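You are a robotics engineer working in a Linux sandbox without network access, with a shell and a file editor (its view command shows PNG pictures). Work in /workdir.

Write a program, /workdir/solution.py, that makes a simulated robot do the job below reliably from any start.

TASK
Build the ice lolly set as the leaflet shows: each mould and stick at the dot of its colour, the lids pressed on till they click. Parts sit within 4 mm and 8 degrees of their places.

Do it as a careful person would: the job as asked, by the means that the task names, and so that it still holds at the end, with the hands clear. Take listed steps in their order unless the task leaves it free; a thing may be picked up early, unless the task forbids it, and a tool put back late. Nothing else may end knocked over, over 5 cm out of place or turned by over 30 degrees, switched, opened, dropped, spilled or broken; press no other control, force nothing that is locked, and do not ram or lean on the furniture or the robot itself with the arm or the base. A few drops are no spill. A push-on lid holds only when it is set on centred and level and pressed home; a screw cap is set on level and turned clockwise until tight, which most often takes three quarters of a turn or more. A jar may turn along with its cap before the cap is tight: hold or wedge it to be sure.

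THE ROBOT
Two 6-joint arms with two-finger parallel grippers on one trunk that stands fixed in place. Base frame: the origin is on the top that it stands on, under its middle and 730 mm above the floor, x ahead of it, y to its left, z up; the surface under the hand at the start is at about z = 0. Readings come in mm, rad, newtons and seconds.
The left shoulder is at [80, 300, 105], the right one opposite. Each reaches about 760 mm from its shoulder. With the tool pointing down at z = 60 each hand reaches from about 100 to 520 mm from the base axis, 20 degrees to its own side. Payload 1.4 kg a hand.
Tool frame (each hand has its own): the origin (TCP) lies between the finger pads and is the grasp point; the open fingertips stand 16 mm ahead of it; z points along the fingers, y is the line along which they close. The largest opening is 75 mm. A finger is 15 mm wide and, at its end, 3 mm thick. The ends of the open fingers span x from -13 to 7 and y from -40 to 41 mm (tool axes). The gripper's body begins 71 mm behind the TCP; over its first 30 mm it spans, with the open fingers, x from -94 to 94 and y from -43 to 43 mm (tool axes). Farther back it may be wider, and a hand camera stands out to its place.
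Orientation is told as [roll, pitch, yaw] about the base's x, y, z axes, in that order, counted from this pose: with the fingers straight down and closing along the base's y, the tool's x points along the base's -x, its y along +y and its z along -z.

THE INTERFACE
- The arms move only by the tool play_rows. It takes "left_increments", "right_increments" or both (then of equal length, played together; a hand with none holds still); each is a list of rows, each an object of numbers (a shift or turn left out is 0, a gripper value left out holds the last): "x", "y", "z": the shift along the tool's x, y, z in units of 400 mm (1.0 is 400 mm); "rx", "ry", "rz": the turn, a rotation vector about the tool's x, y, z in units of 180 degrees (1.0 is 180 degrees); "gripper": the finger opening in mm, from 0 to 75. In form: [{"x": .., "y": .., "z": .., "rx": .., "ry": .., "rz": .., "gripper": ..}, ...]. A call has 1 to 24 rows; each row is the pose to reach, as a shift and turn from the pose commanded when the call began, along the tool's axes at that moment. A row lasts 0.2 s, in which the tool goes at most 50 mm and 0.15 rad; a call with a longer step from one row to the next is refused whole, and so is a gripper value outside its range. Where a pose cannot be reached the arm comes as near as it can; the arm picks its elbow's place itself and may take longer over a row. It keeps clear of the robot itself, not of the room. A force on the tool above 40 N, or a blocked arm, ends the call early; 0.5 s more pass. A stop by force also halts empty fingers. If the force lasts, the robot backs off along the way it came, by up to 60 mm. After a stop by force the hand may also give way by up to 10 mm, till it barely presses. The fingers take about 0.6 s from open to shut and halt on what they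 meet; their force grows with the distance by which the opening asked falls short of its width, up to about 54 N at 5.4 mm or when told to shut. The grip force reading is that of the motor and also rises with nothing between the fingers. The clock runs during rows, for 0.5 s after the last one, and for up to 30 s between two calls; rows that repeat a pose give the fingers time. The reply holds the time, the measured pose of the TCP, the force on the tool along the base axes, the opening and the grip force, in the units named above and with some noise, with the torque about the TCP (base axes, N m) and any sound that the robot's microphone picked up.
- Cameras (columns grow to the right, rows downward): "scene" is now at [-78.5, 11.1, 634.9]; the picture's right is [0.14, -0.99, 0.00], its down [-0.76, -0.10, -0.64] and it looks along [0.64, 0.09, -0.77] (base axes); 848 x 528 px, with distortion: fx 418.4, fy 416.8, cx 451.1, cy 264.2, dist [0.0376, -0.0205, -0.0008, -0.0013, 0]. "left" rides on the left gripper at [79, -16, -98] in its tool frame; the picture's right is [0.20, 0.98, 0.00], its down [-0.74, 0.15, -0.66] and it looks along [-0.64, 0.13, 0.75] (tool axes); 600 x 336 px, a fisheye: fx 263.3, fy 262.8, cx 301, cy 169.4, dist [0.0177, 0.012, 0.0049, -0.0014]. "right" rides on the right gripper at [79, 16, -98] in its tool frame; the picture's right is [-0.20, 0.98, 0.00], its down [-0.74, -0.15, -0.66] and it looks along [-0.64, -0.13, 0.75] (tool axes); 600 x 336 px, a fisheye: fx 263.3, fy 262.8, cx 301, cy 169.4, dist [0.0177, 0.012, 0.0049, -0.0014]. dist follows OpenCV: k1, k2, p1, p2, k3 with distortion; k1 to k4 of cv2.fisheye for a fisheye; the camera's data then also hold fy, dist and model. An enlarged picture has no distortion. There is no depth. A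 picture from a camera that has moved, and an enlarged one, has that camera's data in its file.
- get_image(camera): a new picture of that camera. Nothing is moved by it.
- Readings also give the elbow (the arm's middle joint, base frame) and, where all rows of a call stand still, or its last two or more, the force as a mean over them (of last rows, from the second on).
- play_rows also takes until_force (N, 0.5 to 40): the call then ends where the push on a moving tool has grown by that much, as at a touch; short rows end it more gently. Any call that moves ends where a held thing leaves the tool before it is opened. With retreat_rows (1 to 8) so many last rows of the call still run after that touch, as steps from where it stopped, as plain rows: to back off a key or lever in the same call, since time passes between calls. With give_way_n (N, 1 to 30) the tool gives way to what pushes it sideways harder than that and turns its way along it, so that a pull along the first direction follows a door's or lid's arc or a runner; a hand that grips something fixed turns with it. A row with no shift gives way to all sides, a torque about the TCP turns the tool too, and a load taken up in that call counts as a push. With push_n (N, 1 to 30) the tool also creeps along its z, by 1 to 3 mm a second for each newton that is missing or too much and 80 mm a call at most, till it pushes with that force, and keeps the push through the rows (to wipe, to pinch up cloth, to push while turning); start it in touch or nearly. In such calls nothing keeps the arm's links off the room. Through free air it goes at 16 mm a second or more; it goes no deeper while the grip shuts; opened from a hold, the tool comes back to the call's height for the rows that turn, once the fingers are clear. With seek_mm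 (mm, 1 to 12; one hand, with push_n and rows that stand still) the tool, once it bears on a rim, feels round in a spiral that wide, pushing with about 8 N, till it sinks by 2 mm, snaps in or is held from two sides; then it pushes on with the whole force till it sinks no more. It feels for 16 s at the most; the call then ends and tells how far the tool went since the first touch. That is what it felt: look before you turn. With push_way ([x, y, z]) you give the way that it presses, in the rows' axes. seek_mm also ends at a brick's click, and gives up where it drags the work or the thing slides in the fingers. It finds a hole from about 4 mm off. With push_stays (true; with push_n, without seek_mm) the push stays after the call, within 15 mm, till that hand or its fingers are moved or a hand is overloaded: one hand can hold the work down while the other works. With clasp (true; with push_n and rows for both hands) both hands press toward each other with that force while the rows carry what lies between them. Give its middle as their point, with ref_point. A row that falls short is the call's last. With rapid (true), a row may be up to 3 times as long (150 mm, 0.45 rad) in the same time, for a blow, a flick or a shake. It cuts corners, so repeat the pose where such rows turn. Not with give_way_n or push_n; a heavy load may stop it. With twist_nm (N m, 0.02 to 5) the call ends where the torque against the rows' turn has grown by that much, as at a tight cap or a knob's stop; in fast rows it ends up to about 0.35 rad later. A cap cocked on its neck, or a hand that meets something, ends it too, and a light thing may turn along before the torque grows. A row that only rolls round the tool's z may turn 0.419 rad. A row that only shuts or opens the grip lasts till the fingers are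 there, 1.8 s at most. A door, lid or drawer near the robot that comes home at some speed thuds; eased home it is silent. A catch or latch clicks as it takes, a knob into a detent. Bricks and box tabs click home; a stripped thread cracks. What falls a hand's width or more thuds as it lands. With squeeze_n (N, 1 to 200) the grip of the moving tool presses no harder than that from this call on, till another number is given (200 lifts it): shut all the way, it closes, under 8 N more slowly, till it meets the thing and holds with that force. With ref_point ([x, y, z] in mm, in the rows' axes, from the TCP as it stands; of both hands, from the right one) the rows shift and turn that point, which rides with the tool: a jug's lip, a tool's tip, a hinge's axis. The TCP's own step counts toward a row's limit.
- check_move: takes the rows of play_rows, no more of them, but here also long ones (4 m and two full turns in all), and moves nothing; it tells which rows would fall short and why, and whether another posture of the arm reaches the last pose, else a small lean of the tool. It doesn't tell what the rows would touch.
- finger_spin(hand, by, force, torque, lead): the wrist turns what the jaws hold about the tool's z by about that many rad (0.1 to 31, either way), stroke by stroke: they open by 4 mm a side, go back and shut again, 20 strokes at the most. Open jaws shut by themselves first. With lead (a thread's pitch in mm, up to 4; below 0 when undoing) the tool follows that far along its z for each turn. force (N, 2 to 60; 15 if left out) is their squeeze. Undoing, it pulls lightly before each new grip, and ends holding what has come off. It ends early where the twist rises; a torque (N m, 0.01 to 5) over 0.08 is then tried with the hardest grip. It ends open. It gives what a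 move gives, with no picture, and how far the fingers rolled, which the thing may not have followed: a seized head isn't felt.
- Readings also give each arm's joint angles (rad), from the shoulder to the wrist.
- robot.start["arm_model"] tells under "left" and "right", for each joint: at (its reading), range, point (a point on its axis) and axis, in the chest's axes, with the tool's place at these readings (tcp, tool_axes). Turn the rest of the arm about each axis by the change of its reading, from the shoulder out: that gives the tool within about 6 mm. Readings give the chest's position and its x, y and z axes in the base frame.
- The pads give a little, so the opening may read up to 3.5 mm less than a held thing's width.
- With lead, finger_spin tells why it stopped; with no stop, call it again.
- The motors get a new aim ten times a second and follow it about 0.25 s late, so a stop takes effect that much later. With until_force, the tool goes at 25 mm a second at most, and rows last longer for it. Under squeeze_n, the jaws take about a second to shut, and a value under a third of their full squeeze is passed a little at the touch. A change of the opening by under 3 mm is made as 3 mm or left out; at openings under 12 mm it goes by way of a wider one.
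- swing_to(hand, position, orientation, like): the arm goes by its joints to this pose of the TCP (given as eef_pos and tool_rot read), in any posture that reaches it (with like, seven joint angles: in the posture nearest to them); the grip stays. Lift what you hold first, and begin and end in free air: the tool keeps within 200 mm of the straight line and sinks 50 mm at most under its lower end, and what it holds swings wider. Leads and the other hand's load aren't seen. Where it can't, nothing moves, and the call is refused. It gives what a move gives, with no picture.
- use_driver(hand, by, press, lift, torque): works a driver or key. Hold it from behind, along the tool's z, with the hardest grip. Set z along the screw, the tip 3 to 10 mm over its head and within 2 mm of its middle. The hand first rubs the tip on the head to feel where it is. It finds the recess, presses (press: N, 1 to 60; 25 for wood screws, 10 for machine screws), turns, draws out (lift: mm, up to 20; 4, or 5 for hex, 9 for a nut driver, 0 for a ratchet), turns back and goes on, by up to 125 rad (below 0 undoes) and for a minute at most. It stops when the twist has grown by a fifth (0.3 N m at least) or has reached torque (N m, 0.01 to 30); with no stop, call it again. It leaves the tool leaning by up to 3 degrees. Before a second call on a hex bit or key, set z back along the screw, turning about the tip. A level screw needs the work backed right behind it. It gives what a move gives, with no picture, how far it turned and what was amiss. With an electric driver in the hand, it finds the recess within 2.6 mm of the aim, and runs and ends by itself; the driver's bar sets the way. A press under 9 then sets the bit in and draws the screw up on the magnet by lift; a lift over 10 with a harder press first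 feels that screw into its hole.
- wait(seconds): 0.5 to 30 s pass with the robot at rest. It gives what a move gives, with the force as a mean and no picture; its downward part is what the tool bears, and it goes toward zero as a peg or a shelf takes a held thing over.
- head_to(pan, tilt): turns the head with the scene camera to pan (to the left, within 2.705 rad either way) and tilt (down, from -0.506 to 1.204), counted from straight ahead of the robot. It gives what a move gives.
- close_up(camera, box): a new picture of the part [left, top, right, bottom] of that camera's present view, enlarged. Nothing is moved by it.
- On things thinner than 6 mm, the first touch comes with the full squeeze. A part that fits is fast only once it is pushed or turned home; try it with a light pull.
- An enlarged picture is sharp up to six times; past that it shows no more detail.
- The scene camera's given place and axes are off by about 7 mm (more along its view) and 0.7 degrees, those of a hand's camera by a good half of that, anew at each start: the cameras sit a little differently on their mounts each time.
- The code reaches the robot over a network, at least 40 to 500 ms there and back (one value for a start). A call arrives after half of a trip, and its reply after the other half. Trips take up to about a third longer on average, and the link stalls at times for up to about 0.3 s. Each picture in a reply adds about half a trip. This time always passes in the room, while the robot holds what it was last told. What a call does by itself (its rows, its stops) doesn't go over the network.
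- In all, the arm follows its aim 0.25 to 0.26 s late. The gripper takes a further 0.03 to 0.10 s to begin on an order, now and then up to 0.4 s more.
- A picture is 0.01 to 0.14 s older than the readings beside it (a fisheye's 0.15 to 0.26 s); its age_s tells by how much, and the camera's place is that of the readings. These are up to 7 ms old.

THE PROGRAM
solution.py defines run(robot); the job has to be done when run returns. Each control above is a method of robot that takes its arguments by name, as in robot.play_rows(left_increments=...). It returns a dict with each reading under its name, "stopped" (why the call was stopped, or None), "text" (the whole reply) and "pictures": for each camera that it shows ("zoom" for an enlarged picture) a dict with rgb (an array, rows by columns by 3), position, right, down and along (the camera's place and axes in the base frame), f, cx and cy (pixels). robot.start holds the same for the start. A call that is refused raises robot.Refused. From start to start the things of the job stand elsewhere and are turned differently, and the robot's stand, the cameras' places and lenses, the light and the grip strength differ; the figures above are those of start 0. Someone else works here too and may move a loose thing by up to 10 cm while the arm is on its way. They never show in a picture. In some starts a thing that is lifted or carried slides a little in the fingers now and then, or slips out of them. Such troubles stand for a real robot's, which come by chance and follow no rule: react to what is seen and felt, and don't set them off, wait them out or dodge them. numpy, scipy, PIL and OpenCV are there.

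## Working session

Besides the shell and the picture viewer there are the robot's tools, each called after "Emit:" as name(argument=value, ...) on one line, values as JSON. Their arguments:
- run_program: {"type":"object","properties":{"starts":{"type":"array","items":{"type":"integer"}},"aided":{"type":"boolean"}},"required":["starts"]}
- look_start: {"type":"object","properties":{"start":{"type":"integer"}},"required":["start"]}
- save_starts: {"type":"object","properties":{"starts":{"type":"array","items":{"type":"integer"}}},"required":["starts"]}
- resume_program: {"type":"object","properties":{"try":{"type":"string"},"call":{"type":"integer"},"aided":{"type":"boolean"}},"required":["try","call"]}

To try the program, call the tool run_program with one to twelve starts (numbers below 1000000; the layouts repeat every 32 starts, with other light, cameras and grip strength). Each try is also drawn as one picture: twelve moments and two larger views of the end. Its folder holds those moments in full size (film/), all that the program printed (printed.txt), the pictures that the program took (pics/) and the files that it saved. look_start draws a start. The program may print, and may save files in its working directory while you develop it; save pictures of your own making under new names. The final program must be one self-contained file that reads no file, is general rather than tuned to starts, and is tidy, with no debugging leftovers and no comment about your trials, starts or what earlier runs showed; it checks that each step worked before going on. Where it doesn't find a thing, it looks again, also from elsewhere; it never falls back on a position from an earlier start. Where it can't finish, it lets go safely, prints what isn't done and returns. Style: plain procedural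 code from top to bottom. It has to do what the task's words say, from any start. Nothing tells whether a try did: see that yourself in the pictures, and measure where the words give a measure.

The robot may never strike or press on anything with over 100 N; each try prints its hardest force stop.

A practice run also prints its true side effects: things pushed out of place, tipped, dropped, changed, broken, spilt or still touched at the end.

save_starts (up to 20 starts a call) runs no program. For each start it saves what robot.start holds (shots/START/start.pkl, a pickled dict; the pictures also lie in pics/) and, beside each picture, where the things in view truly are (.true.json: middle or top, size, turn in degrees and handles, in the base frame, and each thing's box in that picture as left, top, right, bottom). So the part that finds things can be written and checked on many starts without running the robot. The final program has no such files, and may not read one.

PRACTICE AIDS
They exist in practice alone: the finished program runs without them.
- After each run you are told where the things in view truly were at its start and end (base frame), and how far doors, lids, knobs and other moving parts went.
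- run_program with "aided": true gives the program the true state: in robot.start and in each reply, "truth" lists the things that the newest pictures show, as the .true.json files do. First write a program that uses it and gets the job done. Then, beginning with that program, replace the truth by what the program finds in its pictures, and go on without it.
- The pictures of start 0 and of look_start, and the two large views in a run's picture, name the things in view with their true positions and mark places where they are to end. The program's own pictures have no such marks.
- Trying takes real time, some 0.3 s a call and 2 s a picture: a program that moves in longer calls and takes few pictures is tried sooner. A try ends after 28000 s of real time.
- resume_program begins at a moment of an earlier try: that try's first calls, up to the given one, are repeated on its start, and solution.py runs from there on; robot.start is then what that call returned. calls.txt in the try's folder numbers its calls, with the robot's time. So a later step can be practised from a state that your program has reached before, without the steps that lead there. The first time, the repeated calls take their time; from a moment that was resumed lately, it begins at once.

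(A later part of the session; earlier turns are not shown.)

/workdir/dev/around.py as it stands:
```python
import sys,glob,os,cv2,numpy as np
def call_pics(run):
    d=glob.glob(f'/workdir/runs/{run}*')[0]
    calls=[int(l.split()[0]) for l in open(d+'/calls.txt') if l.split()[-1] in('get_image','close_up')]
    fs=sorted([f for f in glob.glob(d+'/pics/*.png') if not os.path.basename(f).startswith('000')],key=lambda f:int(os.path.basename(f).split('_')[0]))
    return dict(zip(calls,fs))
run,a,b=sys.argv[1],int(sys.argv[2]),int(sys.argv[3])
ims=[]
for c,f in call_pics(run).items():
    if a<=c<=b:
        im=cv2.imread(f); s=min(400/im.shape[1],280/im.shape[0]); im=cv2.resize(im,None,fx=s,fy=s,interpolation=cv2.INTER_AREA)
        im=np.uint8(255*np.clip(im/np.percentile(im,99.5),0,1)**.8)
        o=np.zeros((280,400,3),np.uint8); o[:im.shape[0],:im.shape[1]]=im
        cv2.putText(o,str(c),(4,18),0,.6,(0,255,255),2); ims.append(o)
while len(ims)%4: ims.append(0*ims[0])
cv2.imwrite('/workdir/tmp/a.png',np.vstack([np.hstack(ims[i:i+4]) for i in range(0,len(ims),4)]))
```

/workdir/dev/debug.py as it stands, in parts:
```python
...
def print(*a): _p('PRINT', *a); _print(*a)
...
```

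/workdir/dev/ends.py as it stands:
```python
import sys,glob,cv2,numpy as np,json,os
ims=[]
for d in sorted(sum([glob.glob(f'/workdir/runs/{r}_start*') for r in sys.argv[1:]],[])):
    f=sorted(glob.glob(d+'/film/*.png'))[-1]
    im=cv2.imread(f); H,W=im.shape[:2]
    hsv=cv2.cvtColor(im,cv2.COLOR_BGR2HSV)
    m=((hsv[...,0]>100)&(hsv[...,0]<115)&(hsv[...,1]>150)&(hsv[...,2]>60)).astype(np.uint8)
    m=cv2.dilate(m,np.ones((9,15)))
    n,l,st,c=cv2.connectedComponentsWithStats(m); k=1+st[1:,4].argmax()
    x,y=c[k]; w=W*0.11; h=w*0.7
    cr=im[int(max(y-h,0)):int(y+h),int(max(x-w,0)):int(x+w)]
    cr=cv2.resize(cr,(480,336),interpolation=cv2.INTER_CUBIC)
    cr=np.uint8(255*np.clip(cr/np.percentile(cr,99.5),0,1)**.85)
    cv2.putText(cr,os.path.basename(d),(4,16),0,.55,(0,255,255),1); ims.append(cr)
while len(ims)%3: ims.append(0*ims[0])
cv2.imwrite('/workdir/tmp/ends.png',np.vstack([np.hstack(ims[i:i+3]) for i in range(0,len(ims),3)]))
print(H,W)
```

Emit:
run_program(starts=[258,259,260,261,262,263,264,265,266,267,268,269])

```text
start 258: the program ran to its end; ended at 973 s after 805 calls; force stops 0; side effects: none; picture: runs/071_start258/film.png
truly, at the start (base frame, mm): lolly stand base middle [386.0, -3.0, 13.0], turned -89.0 degrees; end frame middle [410.0, -310.0, 43.0], turned 0.0 degrees; end frame middle [475.0, -311.0, 43.0], turned 0.0 degrees; mould deck middle [380.0, -214.0, 24.0], turned 0.0 degrees; lolly mould middle [390.0, 368.0, 47.0], turned 0.0 degrees; lolly stick middle [443.0, 294.0, 58.0], turned 0.0 degrees; lolly mould middle [535.0, 438.0, 38.0], turned 162.0 degrees; lolly stick middle [337.0, 294.0, 58.0], turned 0.0 degrees; lolly mould middle [366.0, 466.0, 38.0], turned -159.0 degrees; lolly stick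 middle [499.0, 294.0, 58.0], turned 0.0 degrees; lolly mould middle [441.0, 437.0, 38.0], turned -73.0 degrees; lolly stick middle [391.0, 294.0, 58.0], turned 0.0 degrees; lolly mould middle [228.0, 401.0, 38.0], turned 149.0 degrees; lolly stick middle [283.0, 294.0, 58.0], turned 0.0 degrees; lolly filler middle [192.0, -365.0, 32.0], turned -11.0 degrees; drip lid middle [336.0, 216.0, 17.0], turned 0.0 degrees
truly, at the end (base frame, mm): lolly stand base middle [386.0, -4.0, 13.0], turned -89.0 degrees; end frame middle [384.0, 129.0, 46.0], turned 91.0 degrees; end frame middle [388.0, -135.0, 46.0], turned 91.0 degrees; mould deck middle [386.0, -4.0, 65.0], turned -89.0 degrees; lolly mould middle [385.0, 96.0, 50.0], turned -89.0 degrees; lolly stick middle [386.0, 96.0, 85.0], turned -88.0 degrees; lolly mould middle [386.0, 56.0, 50.0], turned 91.0 degrees; lolly stick middle [386.0, 57.0, 85.0], turned -89.0 degrees; lolly mould middle [386.0, 16.0, 50.0], turned 91.0 degrees; lolly stick middle [387.0, 16.0, 85.0], turned -90.0 degrees; lolly mould middle [387.0, -24.0, 50.0], turned -89.0 degrees; lolly stick middle [387.0, -24.0, 85.0], turned -89.0 degrees; lolly mould middle [387.0, -65.0, 50.0], turned 91.0 degrees; lolly stick middle [388.0, -65.0, 85.0], turned -89.0 degrees; lolly filler middle [387.0, -107.0, 66.0], turned -101.0 degrees; drip lid middle [387.0, -65.0, 89.0], turned -90.0 degrees
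The set is built.

start 259: the program ran to its end; ended at 1173 s after 820 calls; force stops 0; side effects: none; picture: runs/071_start259/film.png
truly, at the start (base frame, mm): lolly stand base middle [373.0, -4.0, 13.0], turned -93.0 degrees; end frame middle [371.0, -357.0, 43.0], turned -18.0 degrees; end frame middle [433.0, -377.0, 43.0], turned -18.0 degrees; mould deck middle [372.0, -256.0, 24.0], turned -18.0 degrees; lolly mould middle [390.0, 368.0, 47.0], turned 0.0 degrees; lolly stick middle [443.0, 294.0, 58.0], turned 0.0 degrees; lolly mould middle [593.0, 366.0, 38.0], turned -46.0 degrees; lolly stick middle [337.0, 294.0, 58.0], turned 0.0 degrees; lolly mould middle [355.0, 467.0, 38.0], turned -18.0 degrees; lolly stick middle [499.0, 294.0, 58.0], turned 0.0 degrees; lolly mould middle [444.0, 368.0, 47.0], turned 0.0 degrees; lolly stick middle [391.0, 294.0, 58.0], turned 0.0 degrees; lolly mould middle [289.0, 431.0, 38.0], turned -36.0 degrees; lolly stick middle [283.0, 294.0, 58.0], turned 0.0 degrees; lolly filler middle [653.0, -282.0, 32.0], turned -179.0 degrees; drip lid middle [336.0, 216.0, 17.0], turned 0.0 degrees
truly, at the end (base frame, mm): lolly stand base middle [373.0, -4.0, 13.0], turned -93.0 degrees; end frame middle [367.0, -136.0, 46.0], turned 87.0 degrees; end frame middle [380.0, 128.0, 46.0], turned 87.0 degrees; mould deck middle [374.0, -4.0, 65.0], turned -93.0 degrees; lolly mould middle [378.0, 95.0, 50.0], turned -93.0 degrees; lolly stick middle [378.0, 95.0, 85.0], turned -92.0 degrees; lolly mould middle [377.0, 55.0, 50.0], turned -93.0 degrees; lolly stick middle [377.0, 55.0, 85.0], turned -92.0 degrees; lolly mould middle [375.0, 15.0, 50.0], turned -93.0 degrees; lolly stick middle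 [375.0, 15.0, 85.0], turned -92.0 degrees; lolly mould middle [373.0, -25.0, 50.0], turned -93.0 degrees; lolly stick middle [373.0, -25.0, 85.0], turned -92.0 degrees; lolly mould middle [371.0, -65.0, 50.0], turned -93.0 degrees; lolly stick middle [371.0, -65.0, 85.0], turned -92.0 degrees; lolly filler middle [370.0, -106.0, 66.0], turned -112.0 degrees; drip lid middle [371.0, -65.0, 89.0], turned -92.0 degrees
The set is built.

start 260: the program ran to its end; ended at 873 s after 867 calls; force stops 0; side effects: none; picture: runs/071_start260/film.png
truly, at the start (base frame, mm): lolly stand base middle [382.0, -1.0, 13.0], turned -92.0 degrees; end frame middle [379.0, -353.0, 43.0], turned -17.0 degrees; end frame middle [441.0, -372.0, 43.0], turned -17.0 degrees; mould deck middle [379.0, -252.0, 24.0], turned -17.0 degrees; lolly mould middle [390.0, 368.0, 47.0], turned 0.0 degrees; lolly stick middle [443.0, 294.0, 58.0], turned 0.0 degrees; lolly mould middle [505.0, 421.0, 38.0], turned -13.0 degrees; lolly stick middle [337.0, 294.0, 58.0], turned 0.0 degrees; lolly mould middle [336.0, 368.0, 47.0], turned 0.0 degrees; lolly stick middle [499.0, 294.0, 58.0], turned 0.0 degrees; lolly mould middle [444.0, 368.0, 47.0], turned 0.0 degrees; lolly stick middle [391.0, 294.0, 58.0], turned 0.0 degrees; lolly mould middle [241.0, 352.0, 38.0], turned -10.0 degrees; lolly stick middle [283.0, 294.0, 58.0], turned 0.0 degrees; lolly filler middle [474.0, -90.0, 32.0], turned 110.0 degrees; drip lid middle [336.0, 216.0, 17.0], turned 0.0 degrees
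truly, at the end (base frame, mm): lolly stand base middle [382.0, -1.0, 13.0], turned -92.0 degrees; end frame middle [388.0, 131.0, 46.0], turned 88.0 degrees; end frame middle [376.0, -133.0, 46.0], turned 88.0 degrees; mould deck middle [382.0, -2.0, 65.0], turned -93.0 degrees; lolly mould middle [387.0, 98.0, 50.0], turned -93.0 degrees; lolly stick middle [387.0, 98.0, 85.0], turned -91.0 degrees; lolly mould middle [385.0, 58.0, 50.0], turned -92.0 degrees; lolly stick middle [386.0, 58.0, 85.0], turned -92.0 degrees; lolly mould middle [383.0, 18.0, 50.0], turned -92.0 degrees; lolly stick middle [384.0, 18.0, 85.0], turned -92.0 degrees; lolly mould middle [382.0, -22.0, 50.0], turned -93.0 degrees; lolly stick middle [382.0, -22.0, 85.0], turned -92.0 degrees; lolly mould middle [380.0, -62.0, 50.0], turned -93.0 degrees; lolly stick middle [380.0, -62.0, 85.0], turned -92.0 degrees; lolly filler middle [378.0, -103.0, 66.0], turned 100.0 degrees; drip lid middle [380.0, -62.0, 89.0], turned -93.0 degrees
Trying again: the white lid has moved
The set is built.

start 261: the program ran to its end; ended at 894 s after 790 calls; force stops 0; side effects: none; picture: runs/071_start261/film.png
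truly, at the start (base frame, mm): lolly stand base middle [379.0, -19.0, 13.0], turned -97.0 degrees; end frame middle [387.0, -332.0, 43.0], turned -3.0 degrees; end frame middle [452.0, -336.0, 43.0], turned -3.0 degrees; mould deck middle [363.0, -235.0, 24.0], turned -3.0 degrees; lolly mould middle [388.0, 436.0, 38.0], turned -54.0 degrees; lolly stick middle [443.0, 294.0, 58.0], turned 0.0 degrees; lolly mould middle [519.0, 438.0, 19.0], turned 11.0 degrees; lolly stick middle [337.0, 294.0, 58.0], turned 0.0 degrees; lolly mould middle [336.0, 368.0, 47.0], turned 0.0 degrees; lolly stick middle [499.0, 294.0, 58.0], turned 0.0 degrees; lolly mould middle [444.0, 368.0, 47.0], turned 0.0 degrees; lolly stick middle [391.0, 294.0, 58.0], turned 0.0 degrees; lolly mould middle [220.0, 347.0, 38.0], turned -8.0 degrees; lolly stick middle [283.0, 294.0, 58.0], turned 0.0 degrees; lolly filler middle [483.0, -59.0, 32.0], turned 13.0 degrees; drip lid middle [336.0, 216.0, 17.0], turned 0.0 degrees
truly, at the end (base frame, mm): lolly stand base middle [379.0, -19.0, 13.0], turned -97.0 degrees; end frame middle [395.0, 112.0, 46.0], turned 83.0 degrees; end frame middle [363.0, -150.0, 46.0], turned 83.0 degrees; mould deck middle [380.0, -19.0, 65.0], turned -97.0 degrees; lolly mould middle [392.0, 79.0, 50.0], turned 83.0 degrees; lolly stick middle [392.0, 79.0, 85.0], turned -96.0 degrees; lolly mould middle [387.0, 40.0, 50.0], turned -97.0 degrees; lolly stick middle [387.0, 40.0, 85.0], turned -97.0 degrees; lolly mould middle [382.0, 0.0, 50.0], turned -97.0 degrees; lolly stick middle [382.0, 0.0, 85.0], turned -96.0 degrees; lolly mould middle [377.0, -40.0, 50.0], turned -97.0 degrees; lolly stick middle [378.0, -40.0, 85.0], turned -96.0 degrees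; lolly mould middle [372.0, -79.0, 50.0], turned -97.0 degrees; lolly stick middle [373.0, -79.0, 85.0], turned -96.0 degrees; lolly filler middle [368.0, -121.0, 66.0], turned -1.0 degrees; drip lid middle [377.0, -40.0, 89.0], turned -97.0 degrees
The set is built.

start 262: the program ran to its end; ended at 965 s after 826 calls; force stops 0; side effects: none; picture: runs/071_start262/film.png
truly, at the start (base frame, mm): lolly stand base middle [329.0, 48.0, 13.0], turned -90.0 degrees; end frame middle [370.0, -266.0, 43.0], turned 0.0 degrees; end frame middle [435.0, -266.0, 43.0], turned 0.0 degrees; mould deck middle [340.0, -170.0, 24.0], turned 0.0 degrees; lolly mould middle [340.0, 418.0, 47.0], turned 0.0 degrees; lolly stick middle [393.0, 344.0, 58.0], turned 0.0 degrees; lolly mould middle [490.0, 471.0, 38.0], turned 23.0 degrees; lolly stick middle [287.0, 344.0, 58.0], turned 0.0 degrees; lolly mould middle [305.0, 486.0, 11.0], turned 172.0 degrees; lolly stick middle [449.0, 344.0, 58.0], turned 0.0 degrees; lolly mould middle [372.0, 476.0, 38.0], turned 113.0 degrees; lolly stick middle [341.0, 344.0, 58.0], turned 0.0 degrees; lolly mould middle [157.0, 443.0, 19.0], turned 90.0 degrees; lolly stick middle [233.0, 344.0, 58.0], turned 0.0 degrees; lolly filler middle [393.0, -368.0, 32.0], turned -95.0 degrees; drip lid middle [286.0, 266.0, 17.0], turned 0.0 degrees
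truly, at the end (base frame, mm): lolly stand base middle [329.0, 48.0, 13.0], turned -90.0 degrees; end frame middle [329.0, 180.0, 46.0], turned 90.0 degrees; end frame middle [330.0, -84.0, 46.0], turned 90.0 degrees; mould deck middle [330.0, 48.0, 65.0], turned -90.0 degrees; lolly mould middle [330.0, 148.0, 50.0], turned -90.0 degrees; lolly stick middle [330.0, 148.0, 85.0], turned -89.0 degrees; lolly mould middle [330.0, 108.0, 50.0], turned -90.0 degrees; lolly stick middle [330.0, 107.0, 85.0], turned -89.0 degrees; lolly mould middle [330.0, 68.0, 50.0], turned 90.0 degrees; lolly stick middle [331.0, 68.0, 85.0], turned -89.0 degrees; lolly mould middle [330.0, 28.0, 50.0], turned 90.0 degrees; lolly stick middle [331.0, 27.0, 85.0], turned -89.0 degrees; lolly mould middle [330.0, -12.0, 50.0], turned -90.0 degrees; lolly stick middle [330.0, -13.0, 85.0], turned -90.0 degrees; lolly filler middle [330.0, -54.0, 66.0], turned -9.0 degrees; drip lid middle [330.0, 28.0, 89.0], turned -90.0 degrees
The set is built.

start 263: the program ran to its end; ended at 975 s after 839 calls; force stops 0; side effects: none; picture: runs/071_start263/film.png
truly, at the start (base frame, mm): lolly stand base middle [412.0, 4.0, 13.0], turned -89.0 degrees; end frame middle [401.0, -314.0, 43.0], turned 6.0 degrees; end frame middle [465.0, -307.0, 43.0], turned 6.0 degrees; mould deck middle [361.0, -221.0, 24.0], turned 6.0 degrees; lolly mould middle [392.0, 466.0, 38.0], turned -142.0 degrees; lolly stick middle [430.0, 291.0, 58.0], turned 2.0 degrees; lolly mould middle [567.0, 373.0, 38.0], turned -14.0 degrees; lolly stick middle [324.0, 288.0, 58.0], turned 2.0 degrees; lolly mould middle [312.0, 412.0, 38.0], turned 175.0 degrees; lolly stick middle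 [486.0, 293.0, 58.0], turned 2.0 degrees; lolly mould middle [429.0, 365.0, 47.0], turned 2.0 degrees; lolly stick middle [378.0, 290.0, 58.0], turned 2.0 degrees; lolly mould middle [238.0, 410.0, 38.0], turned 147.0 degrees; lolly stick middle [270.0, 287.0, 58.0], turned 2.0 degrees; lolly filler middle [346.0, -342.0, 41.0], turned -21.0 degrees; drip lid middle [325.0, 210.0, 17.0], turned 2.0 degrees
truly, at the end (base frame, mm): lolly stand base middle [412.0, 4.0, 13.0], turned -89.0 degrees; end frame middle [408.0, 137.0, 46.0], turned 91.0 degrees; end frame middle [414.0, -128.0, 46.0], turned 91.0 degrees; mould deck middle [411.0, 5.0, 65.0], turned -89.0 degrees; lolly mould middle [408.0, 105.0, 50.0], turned 91.0 degrees; lolly stick middle [408.0, 105.0, 85.0], turned -89.0 degrees; lolly mould middle [409.0, 65.0, 50.0], turned -88.0 degrees; lolly stick middle [409.0, 65.0, 85.0], turned -88.0 degrees; lolly mould middle [411.0, 24.0, 50.0], turned 91.0 degrees; lolly stick middle [410.0, 24.0, 85.0], turned -89.0 degrees; lolly mould middle [411.0, -15.0, 50.0], turned -89.0 degrees; lolly stick middle [411.0, -15.0, 85.0], turned -88.0 degrees; lolly mould middle [412.0, -55.0, 50.0], turned 91.0 degrees; lolly stick middle [412.0, -56.0, 85.0], turned -89.0 degrees; lolly filler middle [414.0, -97.0, 66.0], turned -33.0 degrees; drip lid middle [412.0, -55.0, 89.0], turned -89.0 degrees
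Trying again: the stand is not to be seen
Trying again: the pink filler is not where it was
The set is built.

start 264: the program ran to its end; ended at 930 s after 843 calls; force stops 0; side effects: none; picture: runs/071_start264/film.png
truly, at the start (base frame, mm): lolly stand base middle [330.0, 50.0, 13.0], turned -90.0 degrees; end frame middle [359.0, -290.0, 43.0], turned -5.0 degrees; end frame middle [424.0, -296.0, 43.0], turned -5.0 degrees; mould deck middle [337.0, -192.0, 24.0], turned -5.0 degrees; lolly mould middle [342.0, 437.0, 47.0], turned 0.0 degrees; lolly stick middle [395.0, 364.0, 58.0], turned 0.0 degrees; lolly mould middle [499.0, 405.0, 38.0], turned 138.0 degrees; lolly stick middle [289.0, 363.0, 58.0], turned 0.0 degrees; lolly mould middle [286.0, 509.0, 11.0], turned 84.0 degrees; lolly stick middle [451.0, 364.0, 58.0], turned 0.0 degrees; lolly mould middle [430.0, 508.0, 11.0], turned -87.0 degrees; lolly stick middle [343.0, 363.0, 58.0], turned 0.0 degrees; lolly mould middle [188.0, 473.0, 38.0], turned -23.0 degrees; lolly stick middle [235.0, 363.0, 58.0], turned 0.0 degrees; lolly filler middle [276.0, -359.0, 13.0], turned -161.0 degrees; drip lid middle [253.0, 274.0, 17.0], turned -4.0 degrees
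truly, at the end (base frame, mm): lolly stand base middle [330.0, 50.0, 13.0], turned -90.0 degrees; end frame middle [330.0, 182.0, 46.0], turned 90.0 degrees; end frame middle [330.0, -82.0, 46.0], turned 90.0 degrees; mould deck middle [331.0, 50.0, 65.0], turned -90.0 degrees; lolly mould middle [330.0, 150.0, 50.0], turned -90.0 degrees; lolly stick middle [330.0, 150.0, 85.0], turned -90.0 degrees; lolly mould middle [330.0, 110.0, 50.0], turned 90.0 degrees; lolly stick middle [330.0, 110.0, 85.0], turned -89.0 degrees; lolly mould middle [330.0, 70.0, 50.0], turned 90.0 degrees; lolly stick middle [330.0, 71.0, 85.0], turned -90.0 degrees; lolly mould middle [330.0, 30.0, 50.0], turned -90.0 degrees; lolly stick middle [330.0, 30.0, 85.0], turned -90.0 degrees; lolly mould middle [331.0, -10.0, 50.0], turned 90.0 degrees; lolly stick middle [331.0, -11.0, 85.0], turned -89.0 degrees; lolly filler middle [331.0, -51.0, 66.0], turned -3.0 degrees; drip lid middle [331.0, -10.0, 89.0], turned -90.0 degrees
Trying again: the purple mould lies badly in the fingers
Trying again: something is in the way of the yellow mould
The set is built.

start 265: the program ran to its end; ended at 926 s after 786 calls; force stops 0; side effects: none; picture: runs/071_start265/film.png
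truly, at the start (base frame, mm): lolly stand base middle [380.0, 63.0, 13.0], turned -90.0 degrees; end frame middle [393.0, -276.0, 43.0], turned 7.0 degrees; end frame middle [457.0, -267.0, 43.0], turned 7.0 degrees; mould deck middle [351.0, -184.0, 24.0], turned 7.0 degrees; lolly mould middle [390.0, 418.0, 47.0], turned 0.0 degrees; lolly stick middle [443.0, 344.0, 58.0], turned 0.0 degrees; lolly mould middle [593.0, 417.0, 11.0], turned 171.0 degrees; lolly stick middle [337.0, 344.0, 58.0], turned 0.0 degrees; lolly mould middle [336.0, 418.0, 47.0], turned 0.0 degrees; lolly stick middle [499.0, 344.0, 58.0], turned 0.0 degrees; lolly mould middle [409.0, 481.0, 38.0], turned 116.0 degrees; lolly stick middle [391.0, 344.0, 58.0], turned 0.0 degrees; lolly mould middle [270.0, 468.0, 38.0], turned 128.0 degrees; lolly stick middle [283.0, 344.0, 58.0], turned 0.0 degrees; lolly filler middle [494.0, -55.0, 32.0], turned 151.0 degrees; drip lid middle [336.0, 266.0, 17.0], turned 0.0 degrees
truly, at the end (base frame, mm): lolly stand base middle [379.0, 63.0, 13.0], turned -90.0 degrees; end frame middle [379.0, -69.0, 46.0], turned 90.0 degrees; end frame middle [380.0, 195.0, 46.0], turned 90.0 degrees; mould deck middle [380.0, 63.0, 65.0], turned -90.0 degrees; lolly mould middle [380.0, 162.0, 50.0], turned -90.0 degrees; lolly stick middle [381.0, 162.0, 85.0], turned -90.0 degrees; lolly mould middle [380.0, 123.0, 50.0], turned -90.0 degrees; lolly stick middle [380.0, 123.0, 85.0], turned -90.0 degrees; lolly mould middle [381.0, 82.0, 50.0], turned -90.0 degrees; lolly stick middle [381.0, 82.0, 85.0], turned -90.0 degrees; lolly mould middle [380.0, 43.0, 50.0], turned 90.0 degrees; lolly stick middle [380.0, 43.0, 85.0], turned -89.0 degrees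; lolly mould middle [379.0, 2.0, 50.0], turned 90.0 degrees; lolly stick middle [380.0, 2.0, 85.0], turned -90.0 degrees; lolly filler middle [380.0, -39.0, 66.0], turned 145.0 degrees; drip lid middle [380.0, 43.0, 89.0], turned -90.0 degrees
The set is built.

start 266: the program ran to its end; ended at 990 s after 815 calls; force stops 0; side effects: none; picture: runs/071_start266/film.png
truly, at the start (base frame, mm): lolly stand base middle [378.0, -4.0, 13.0], turned -83.0 degrees; end frame middle [411.0, -310.0, 43.0], turned 1.0 degrees; end frame middle [476.0, -310.0, 43.0], turned 1.0 degrees; mould deck middle [380.0, -215.0, 24.0], turned 1.0 degrees; lolly mould middle [378.0, 460.0, 38.0], turned 137.0 degrees; lolly stick middle [443.0, 294.0, 58.0], turned 0.0 degrees; lolly mould middle [529.0, 453.0, 11.0], turned 70.0 degrees; lolly stick middle [337.0, 294.0, 58.0], turned 0.0 degrees; lolly mould middle [336.0, 368.0, 47.0], turned 0.0 degrees; lolly stick middle [499.0, 294.0, 58.0], turned 0.0 degrees; lolly mould middle [460.0, 457.0, 38.0], turned -44.0 degrees; lolly stick middle [391.0, 294.0, 58.0], turned 0.0 degrees; lolly mould middle [202.0, 411.0, 38.0], turned -154.0 degrees; lolly stick middle [283.0, 294.0, 58.0], turned 0.0 degrees; lolly filler middle [431.0, -418.0, 32.0], turned -8.0 degrees; drip lid middle [336.0, 216.0, 17.0], turned 0.0 degrees
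truly, at the end (base frame, mm): lolly stand base middle [378.0, -4.0, 13.0], turned -83.0 degrees; end frame middle [393.0, -135.0, 46.0], turned 97.0 degrees; end frame middle [364.0, 127.0, 46.0], turned 97.0 degrees; mould deck middle [379.0, -4.0, 65.0], turned -84.0 degrees; lolly mould middle [368.0, 94.0, 50.0], turned 97.0 degrees; lolly stick middle [369.0, 94.0, 85.0], turned -84.0 degrees; lolly mould middle [372.0, 55.0, 50.0], turned -83.0 degrees; lolly stick middle [373.0, 55.0, 85.0], turned -83.0 degrees; lolly mould middle [377.0, 15.0, 50.0], turned -83.0 degrees; lolly stick middle [377.0, 15.0, 85.0], turned -83.0 degrees; lolly mould middle [381.0, -24.0, 50.0], turned -83.0 degrees; lolly stick middle [382.0, -24.0, 85.0], turned -83.0 degrees; lolly mould middle [385.0, -64.0, 50.0], turned 96.0 degrees; lolly stick middle [386.0, -64.0, 85.0], turned -84.0 degrees; lolly filler middle [391.0, -105.0, 66.0], turned 164.0 degrees; drip lid middle [381.0, -24.0, 89.0], turned -84.0 degrees
The set is built.

start 267: the program ran to its end; ended at 844 s after 818 calls; force stops 0; side effects: none; picture: runs/071_start267/film.png
truly, at the start (base frame, mm): lolly stand base middle [380.0, 0.0, 13.0], turned -90.0 degrees; end frame middle [415.0, -346.0, 43.0], turned 1.0 degrees; end frame middle [480.0, -344.0, 43.0], turned 1.0 degrees; mould deck middle [382.0, -251.0, 24.0], turned 1.0 degrees; lolly mould middle [390.0, 368.0, 47.0], turned 0.0 degrees; lolly stick middle [443.0, 294.0, 58.0], turned 0.0 degrees; lolly mould middle [498.0, 368.0, 47.0], turned 0.0 degrees; lolly stick middle [337.0, 294.0, 58.0], turned 0.0 degrees; lolly mould middle [336.0, 368.0, 47.0], turned 0.0 degrees; lolly stick middle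 [499.0, 294.0, 58.0], turned 0.0 degrees; lolly mould middle [436.0, 441.0, 38.0], turned -33.0 degrees; lolly stick middle [391.0, 294.0, 58.0], turned 0.0 degrees; lolly mould middle [255.0, 442.0, 38.0], turned -33.0 degrees; lolly stick middle [283.0, 294.0, 58.0], turned 0.0 degrees; lolly filler middle [504.0, -96.0, 32.0], turned 126.0 degrees; drip lid middle [336.0, 216.0, 17.0], turned 0.0 degrees
truly, at the end (base frame, mm): lolly stand base middle [380.0, 0.0, 13.0], turned -90.0 degrees; end frame middle [380.0, 132.0, 46.0], turned 90.0 degrees; end frame middle [380.0, -132.0, 46.0], turned 90.0 degrees; mould deck middle [381.0, -1.0, 65.0], turned -90.0 degrees; lolly mould middle [381.0, 99.0, 50.0], turned -90.0 degrees; lolly stick middle [381.0, 99.0, 85.0], turned -90.0 degrees; lolly mould middle [381.0, 59.0, 50.0], turned -90.0 degrees; lolly stick middle [381.0, 59.0, 85.0], turned -89.0 degrees; lolly mould middle [381.0, 19.0, 50.0], turned -90.0 degrees; lolly stick middle [382.0, 19.0, 85.0], turned -90.0 degrees; lolly mould middle [381.0, -21.0, 50.0], turned -90.0 degrees; lolly stick middle [381.0, -21.0, 85.0], turned -89.0 degrees; lolly mould middle [381.0, -61.0, 50.0], turned -90.0 degrees; lolly stick middle [381.0, -61.0, 85.0], turned -90.0 degrees; lolly filler middle [381.0, -103.0, 66.0], turned 117.0 degrees; drip lid middle [381.0, -61.0, 89.0], turned -90.0 degrees
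Trying again: the white lid is not where it was
The set is built.

start 268: the program ran to its end; ended at 1019 s after 851 calls; force stops 0; side effects: none; picture: runs/071_start268/film.png
truly, at the start (base frame, mm): lolly stand base middle [372.0, 12.0, 13.0], turned -89.0 degrees; end frame middle [411.0, -334.0, 43.0], turned -4.0 degrees; end frame middle [476.0, -338.0, 43.0], turned -4.0 degrees; mould deck middle [387.0, -236.0, 24.0], turned -4.0 degrees; lolly mould middle [390.0, 368.0, 47.0], turned 0.0 degrees; lolly stick middle [443.0, 294.0, 58.0], turned 0.0 degrees; lolly mould middle [539.0, 345.0, 38.0], turned -160.0 degrees; lolly stick middle [337.0, 294.0, 58.0], turned 0.0 degrees; lolly mould middle [336.0, 368.0, 47.0], turned 0.0 degrees; lolly stick middle [499.0, 294.0, 58.0], turned 0.0 degrees; lolly mould middle [444.0, 368.0, 47.0], turned 0.0 degrees; lolly stick middle [391.0, 294.0, 58.0], turned 0.0 degrees; lolly mould middle [223.0, 352.0, 38.0], turned -120.0 degrees; lolly stick middle [283.0, 294.0, 58.0], turned 0.0 degrees; lolly filler middle [335.0, -367.0, 41.0], turned 38.0 degrees; drip lid middle [336.0, 216.0, 17.0], turned 0.0 degrees
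truly, at the end (base frame, mm): lolly stand base middle [372.0, 12.0, 13.0], turned -89.0 degrees; end frame middle [370.0, 144.0, 46.0], turned 91.0 degrees; end frame middle [374.0, -120.0, 46.0], turned 91.0 degrees; mould deck middle [372.0, 13.0, 65.0], turned -89.0 degrees; lolly mould middle [371.0, 113.0, 50.0], turned -89.0 degrees; lolly stick middle [371.0, 113.0, 85.0], turned -89.0 degrees; lolly mould middle [370.0, 73.0, 50.0], turned 91.0 degrees; lolly stick middle [371.0, 73.0, 85.0], turned -89.0 degrees; lolly mould middle [372.0, 33.0, 50.0], turned -89.0 degrees; lolly stick middle [372.0, 33.0, 85.0], turned -90.0 degrees; lolly mould middle [372.0, -7.0, 50.0], turned -89.0 degrees; lolly stick middle [372.0, -7.0, 85.0], turned -88.0 degrees; lolly mould middle [373.0, -47.0, 50.0], turned 91.0 degrees; lolly stick middle [373.0, -47.0, 85.0], turned -86.0 degrees; lolly filler middle [373.0, -88.0, 66.0], turned -151.0 degrees; drip lid middle [372.0, -7.0, 89.0], turned -89.0 degrees
Trying again: the purple stick is not in its place
The set is built.

start 269: the program ran to its end; ended at 1079 s after 868 calls; force stops 0; side effects: none; picture: runs/071_start269/film.png
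truly, at the start (base frame, mm): lolly stand base middle [413.0, 6.0, 13.0], turned -77.0 degrees; end frame middle [416.0, -339.0, 43.0], turned 2.0 degrees; end frame middle [481.0, -336.0, 43.0], turned 2.0 degrees; mould deck middle [382.0, -244.0, 24.0], turned 2.0 degrees; lolly mould middle [390.0, 368.0, 47.0], turned 0.0 degrees; lolly stick middle [443.0, 294.0, 58.0], turned 0.0 degrees; lolly mould middle [566.0, 314.0, 38.0], turned 103.0 degrees; lolly stick middle [337.0, 294.0, 58.0], turned 0.0 degrees; lolly mould middle [341.0, 418.0, 38.0], turned -179.0 degrees; lolly stick middle [499.0, 294.0, 58.0], turned 0.0 degrees; lolly mould middle [476.0, 450.0, 38.0], turned -137.0 degrees; lolly stick middle [391.0, 294.0, 58.0], turned 0.0 degrees; lolly mould middle [282.0, 368.0, 47.0], turned 0.0 degrees; lolly stick middle [283.0, 294.0, 58.0], turned 0.0 degrees; lolly filler middle [601.0, -276.0, 32.0], turned -118.0 degrees; drip lid middle [336.0, 216.0, 17.0], turned 0.0 degrees
truly, at the end (base frame, mm): lolly stand base middle [413.0, 6.0, 13.0], turned -77.0 degrees; end frame middle [384.0, 135.0, 46.0], turned 103.0 degrees; end frame middle [442.0, -123.0, 46.0], turned 103.0 degrees; mould deck middle [414.0, 5.0, 65.0], turned -77.0 degrees; lolly mould middle [392.0, 103.0, 50.0], turned -77.0 degrees; lolly stick middle [393.0, 103.0, 85.0], turned -77.0 degrees; lolly mould middle [401.0, 64.0, 50.0], turned 103.0 degrees; lolly stick middle [401.0, 63.0, 85.0], turned -77.0 degrees; lolly mould middle [410.0, 25.0, 50.0], turned 103.0 degrees; lolly stick middle [410.0, 25.0, 85.0], turned -78.0 degrees; lolly mould middle [418.0, -14.0, 50.0], turned 103.0 degrees; lolly stick middle [419.0, -14.0, 85.0], turned -77.0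 degrees; lolly mould middle [427.0, -53.0, 50.0], turned -77.0 degrees; lolly stick middle [427.0, -53.0, 85.0], turned -77.0 degrees; lolly filler middle [437.0, -94.0, 66.0], turned -37.0 degrees; drip lid middle [418.0, -14.0, 89.0], turned -77.0 degrees
The set is built.
```

```bash
cd /workdir && cmp solution.py tmp/solution_071.py && cmp solution.py runs/071_start269/solution.py && echo same && python3 dev/ends.py 071; for s in $(seq 258 269); do echo "== $s: $(tr '\n' '|' < runs/071_start$s/printed.txt)"; done
python3 - <<'E'
import numpy as np
# end figures as reported: base (x,y,yaw); frames; deck; moulds; sticks; filler
R={258:((386,-4,-89),[(384,129),(388,-135)],(386,-4),[(385,96),(386,56),(386,16),(387,-24),(387,-65)],[(386,96),(386,57),(387,16),(387,-24),(388,-65)],(387,-107)),
259:((373,-4,-93),[(380,128),(367,-136)],(374,-4),[(378,95),(377,55),(375,15),(373,-25),(371,-65)],[(378,95),(377,55),(375,15),(373,-25),(371,-65)],(370,-106)),
260:((382,-1,-92),[(388,131),(376,-133)],(382,-2),[(387,98),(385,58),(383,18),(382,-22),(380,-62)],[(387,98),(386,58),(384,18),(382,-22),(380,-62)],(378,-103)),
261:((379,-19,-97),[(395,112),(363,-150)],(380,-19),[(392,79),(387,40),(382,0),(377,-40),(372,-79)],[(392,79),(387,40),(382,0),(378,-40),(373,-79)],(368,-121)),
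262:((329,48,-90),[(329,180),(330,-84)],(330,48),[(330,148),(330,108),(330,68),(330,28),(330,-12)],[(330,148),(330,107),(331,68),(331,27),(330,-13)],(330,-54)),
263:((412,4,-89),[(408,137),(414,-128)],(411,5),[(408,105),(409,65),(411,24),(411,-15),(412,-55)],[(408,105),(409,65),(410,24),(411,-15),(412,-56)],(414,-97)),
264:((330,50,-90),[(330,182),(330,-82)],(331,50),[(330,150),(330,110),(330,70),(330,30),(331,-10)],[(330,150),(330,110),(330,71),(330,30),(331,-11)],(331,-51)),
265:((379,63,-90),[(380,195),(379,-69)],(380,63),[(380,162),(380,123),(381,82),(380,43),(379,2)],[(381,162),(380,123),(381,82),(380,43),(380,2)],(380,-39)),
266:((378,-4,-83),[(364,127),(393,-135)],(379,-4),[(368,94),(372,55),(377,15),(381,-24),(385,-64)],[(369,94),(373,55),(377,15),(382,-24),(386,-64)],(391,-105)),
267:((380,0,-90),[(380,132),(380,-132)],(381,-1),[(381,99),(381,59),(381,19),(381,-21),(381,-61)],[(381,99),(381,59),(382,19),(381,-21),(381,-61)],(381,-103)),
268:((372,12,-89),[(370,144),(374,-120)],(372,13),[(371,113),(370,73),(372,33),(372,-7),(373,-47)],[(371,113),(371,73),(372,33),(372,-7),(373,-47)],(373,-88)),
269:((413,6,-77),[(384,135),(442,-123)],(414,5),[(392,103),(401,64),(410,25),(418,-14),(427,-53)],[(393,103),(401,63),(410,25),(419,-14),(427,-53)],(437,-94))}
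for s,(b,f,d,m,k,fi) in R.items():
    u=np.array([np.cos(np.radians(b[2])),np.sin(np.radians(b[2]))])
    xs=[-132,132,0]+[-100,-60,-20,20,60]*2+[102]
    e=np.linalg.norm(np.array(f+[d]+m+k+[fi])-(np.array(b[:2])+np.outer(xs,u)),axis=1)
    print(s,'worst offset %.1f mm'%e.max())
E
```

```text
same
400 640
== 258: The set is built.|
== 259: The set is built.|
== 260: Trying again: the white lid has moved|The set is built.|
== 261: The set is built.|
== 262: The set is built.|
== 263: Trying again: the stand is not to be seen|Trying again: the pink filler is not where it was|The set is built.|
== 264: Trying again: the purple mould lies badly in the fingers|Trying again: something is in the way of the yellow mould|The set is built.|
== 265: The set is built.|
== 266: The set is built.|
== 267: Trying again: the white lid is not where it was|The set is built.|
== 268: Trying again: the purple stick is not in its place|The set is built.|
== 269: The set is built.|
258 worst offset 1.7 mm
259 worst offset 2.3 mm
260 worst offset 2.1 mm
261 worst offset 1.8 mm
262 worst offset 2.2 mm
263 worst offset 2.5 mm
264 worst offset 1.4 mm
265 worst offset 2.2 mm
266 worst offset 3.4 mm
267 worst offset 2.2 mm
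268 worst offset 2.1 mm
269 worst offset 2.5 mm
```

View /workdir/tmp/ends.png

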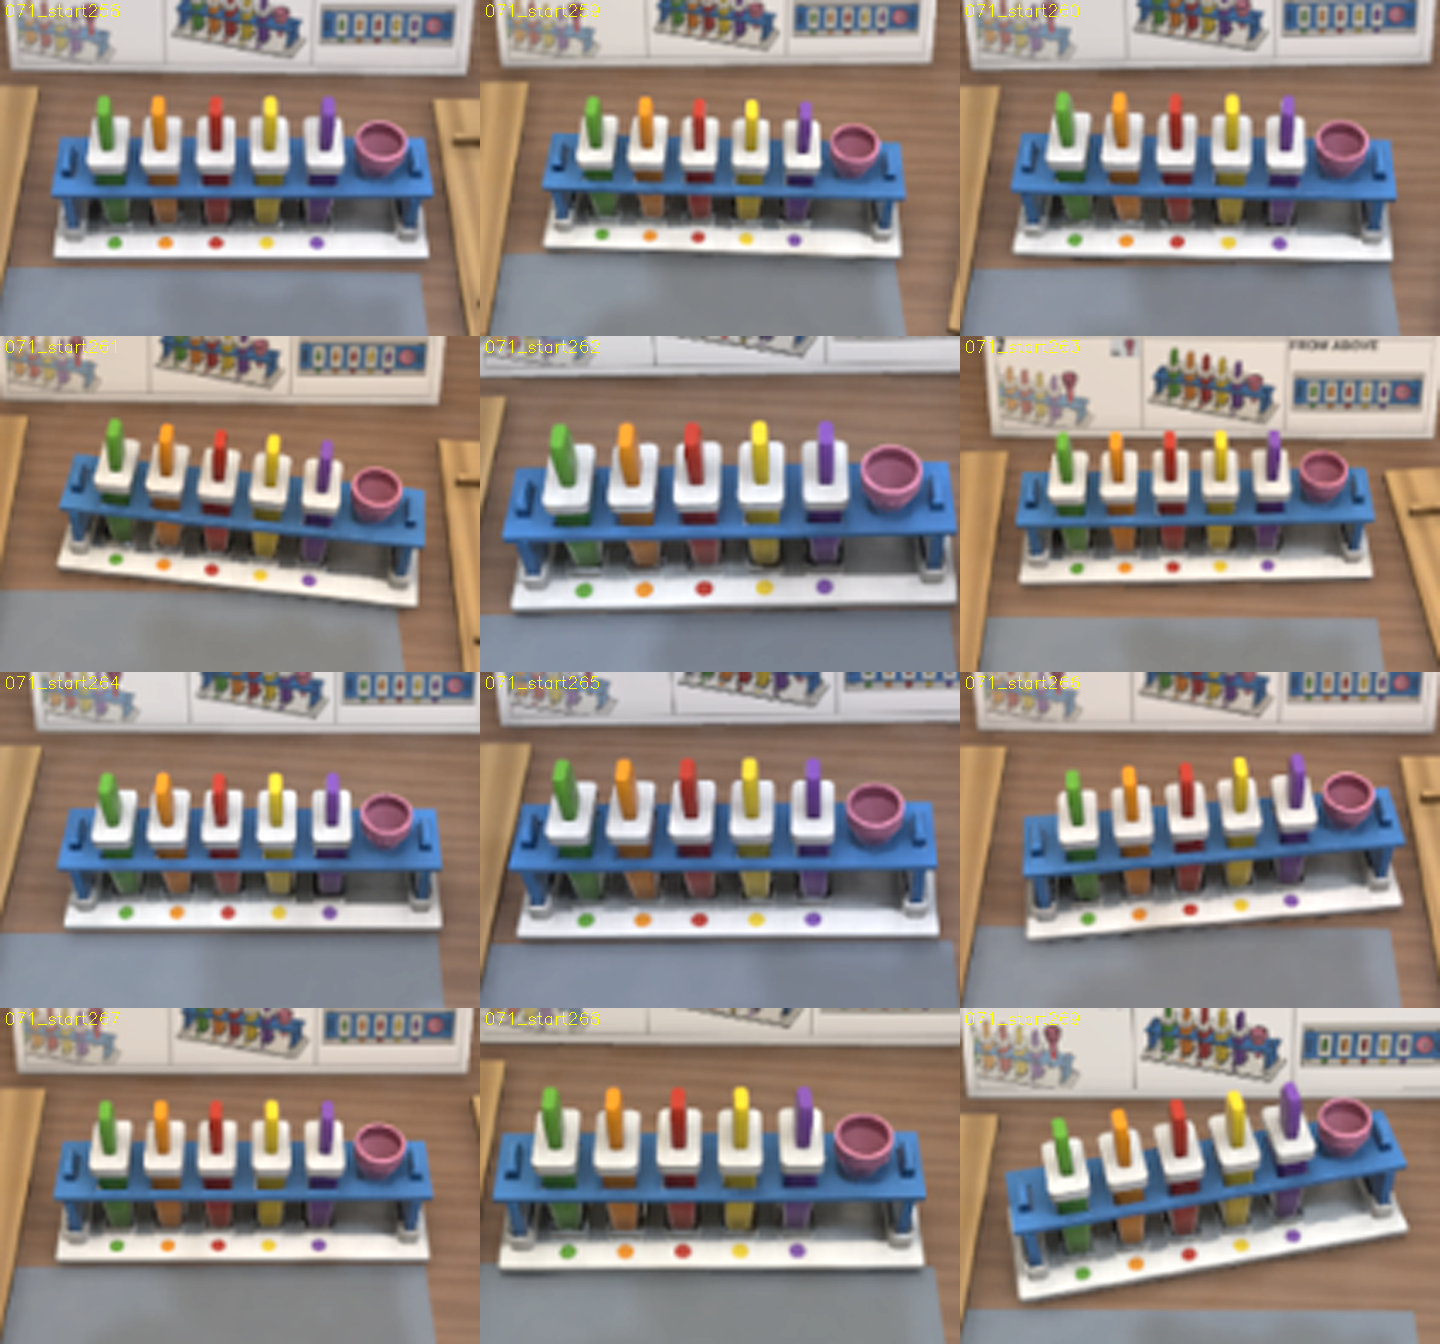

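```bash
cd /workdir && awk '$2>300 && $2<520 && $3=="wait"' runs/071_start264/calls.txt
```

```text
(no output)
```

View /workdir/runs/071_start264/film.png

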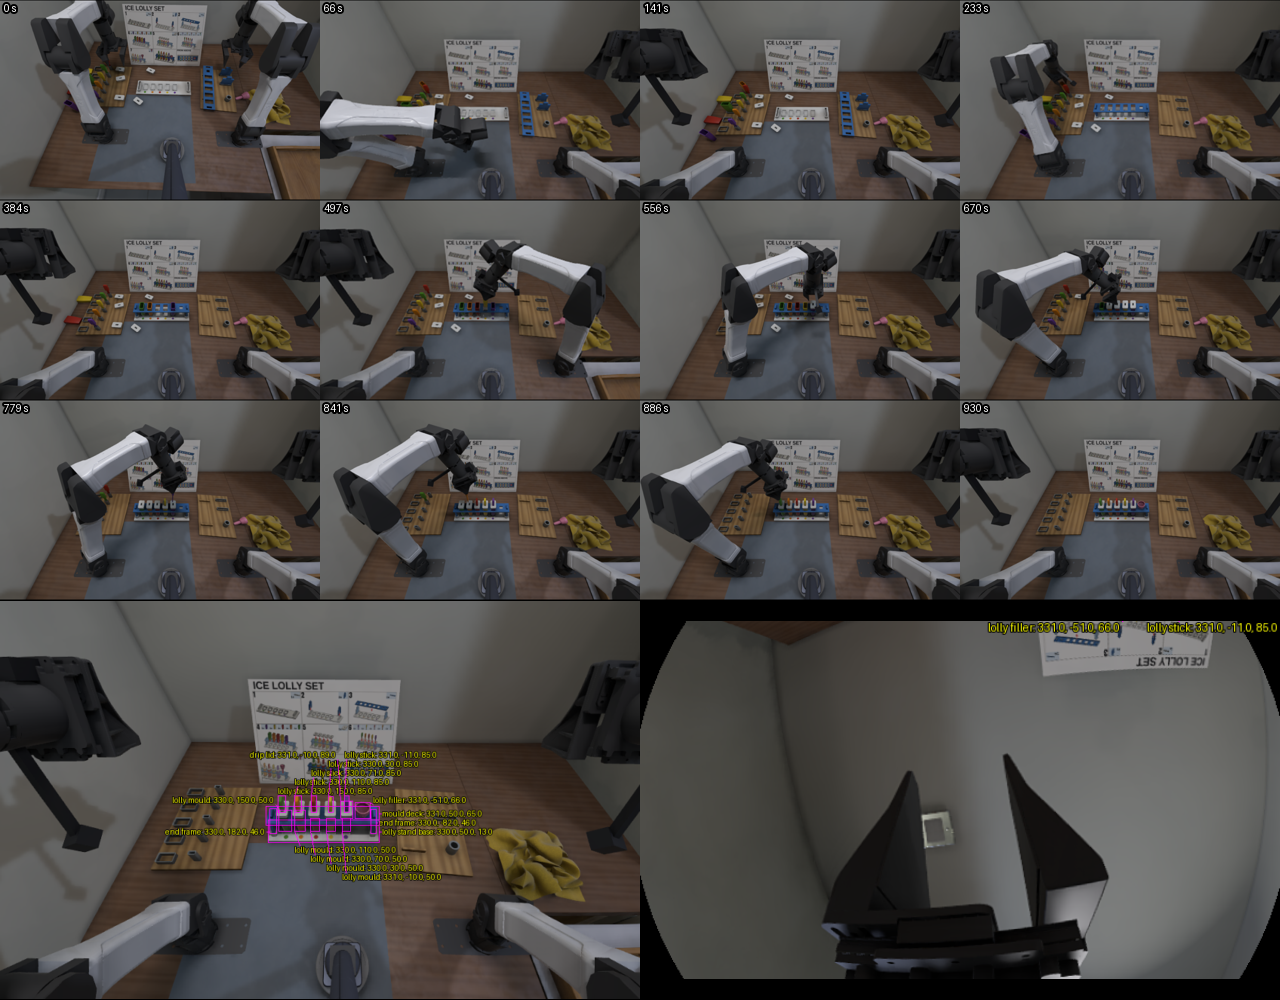

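```bash
cd /workdir && awk '$2>280 && $2<520 && $4=="wait"' runs/071_start264/calls.txt; a=$(awk '$2>358{print $1; exit}' runs/071_start264/calls.txt); b=$(awk '$2>415{print $1; exit}' runs/071_start264/calls.txt); echo $a $b; sed -n "${a},${b}p" runs/071_start264/calls.txt | tr '\n' ';'; python3 dev/around.py 071_start264 $a $b
```

```text
251 304.1 s wait
311 378.8 s wait
297 330
297 358.1 s close_up;298 358.2 s close_up;299 358.4 s get_image;300 358.6 s close_up;301 368.0 s play_rows;302 370.9 s play_rows;303 371.7 s play_rows;304 371.8 s close_up;305 371.9 s close_up;306 373.1 s play_rows;307 374.3 s play_rows;308 375.3 s play_rows;309 376.3 s play_rows;310 377.3 s play_rows;311 378.8 s wait;312 380.2 s play_rows;313 384.4 s play_rows;314 384.5 s get_image;315 384.6 s close_up;316 393.6 s play_rows;317 394.4 s play_rows;318 394.5 s close_up;319 394.6 s close_up;320 395.6 s play_rows;321 396.8 s play_rows;322 398.4 s play_rows;323 400.4 s play_rows;324 400.4 s close_up;325 400.5 s close_up;326 406.6 s play_rows;327 410.8 s play_rows;328 410.8 s close_up;329 410.9 s close_up;330 415.4 s play_rows;
```

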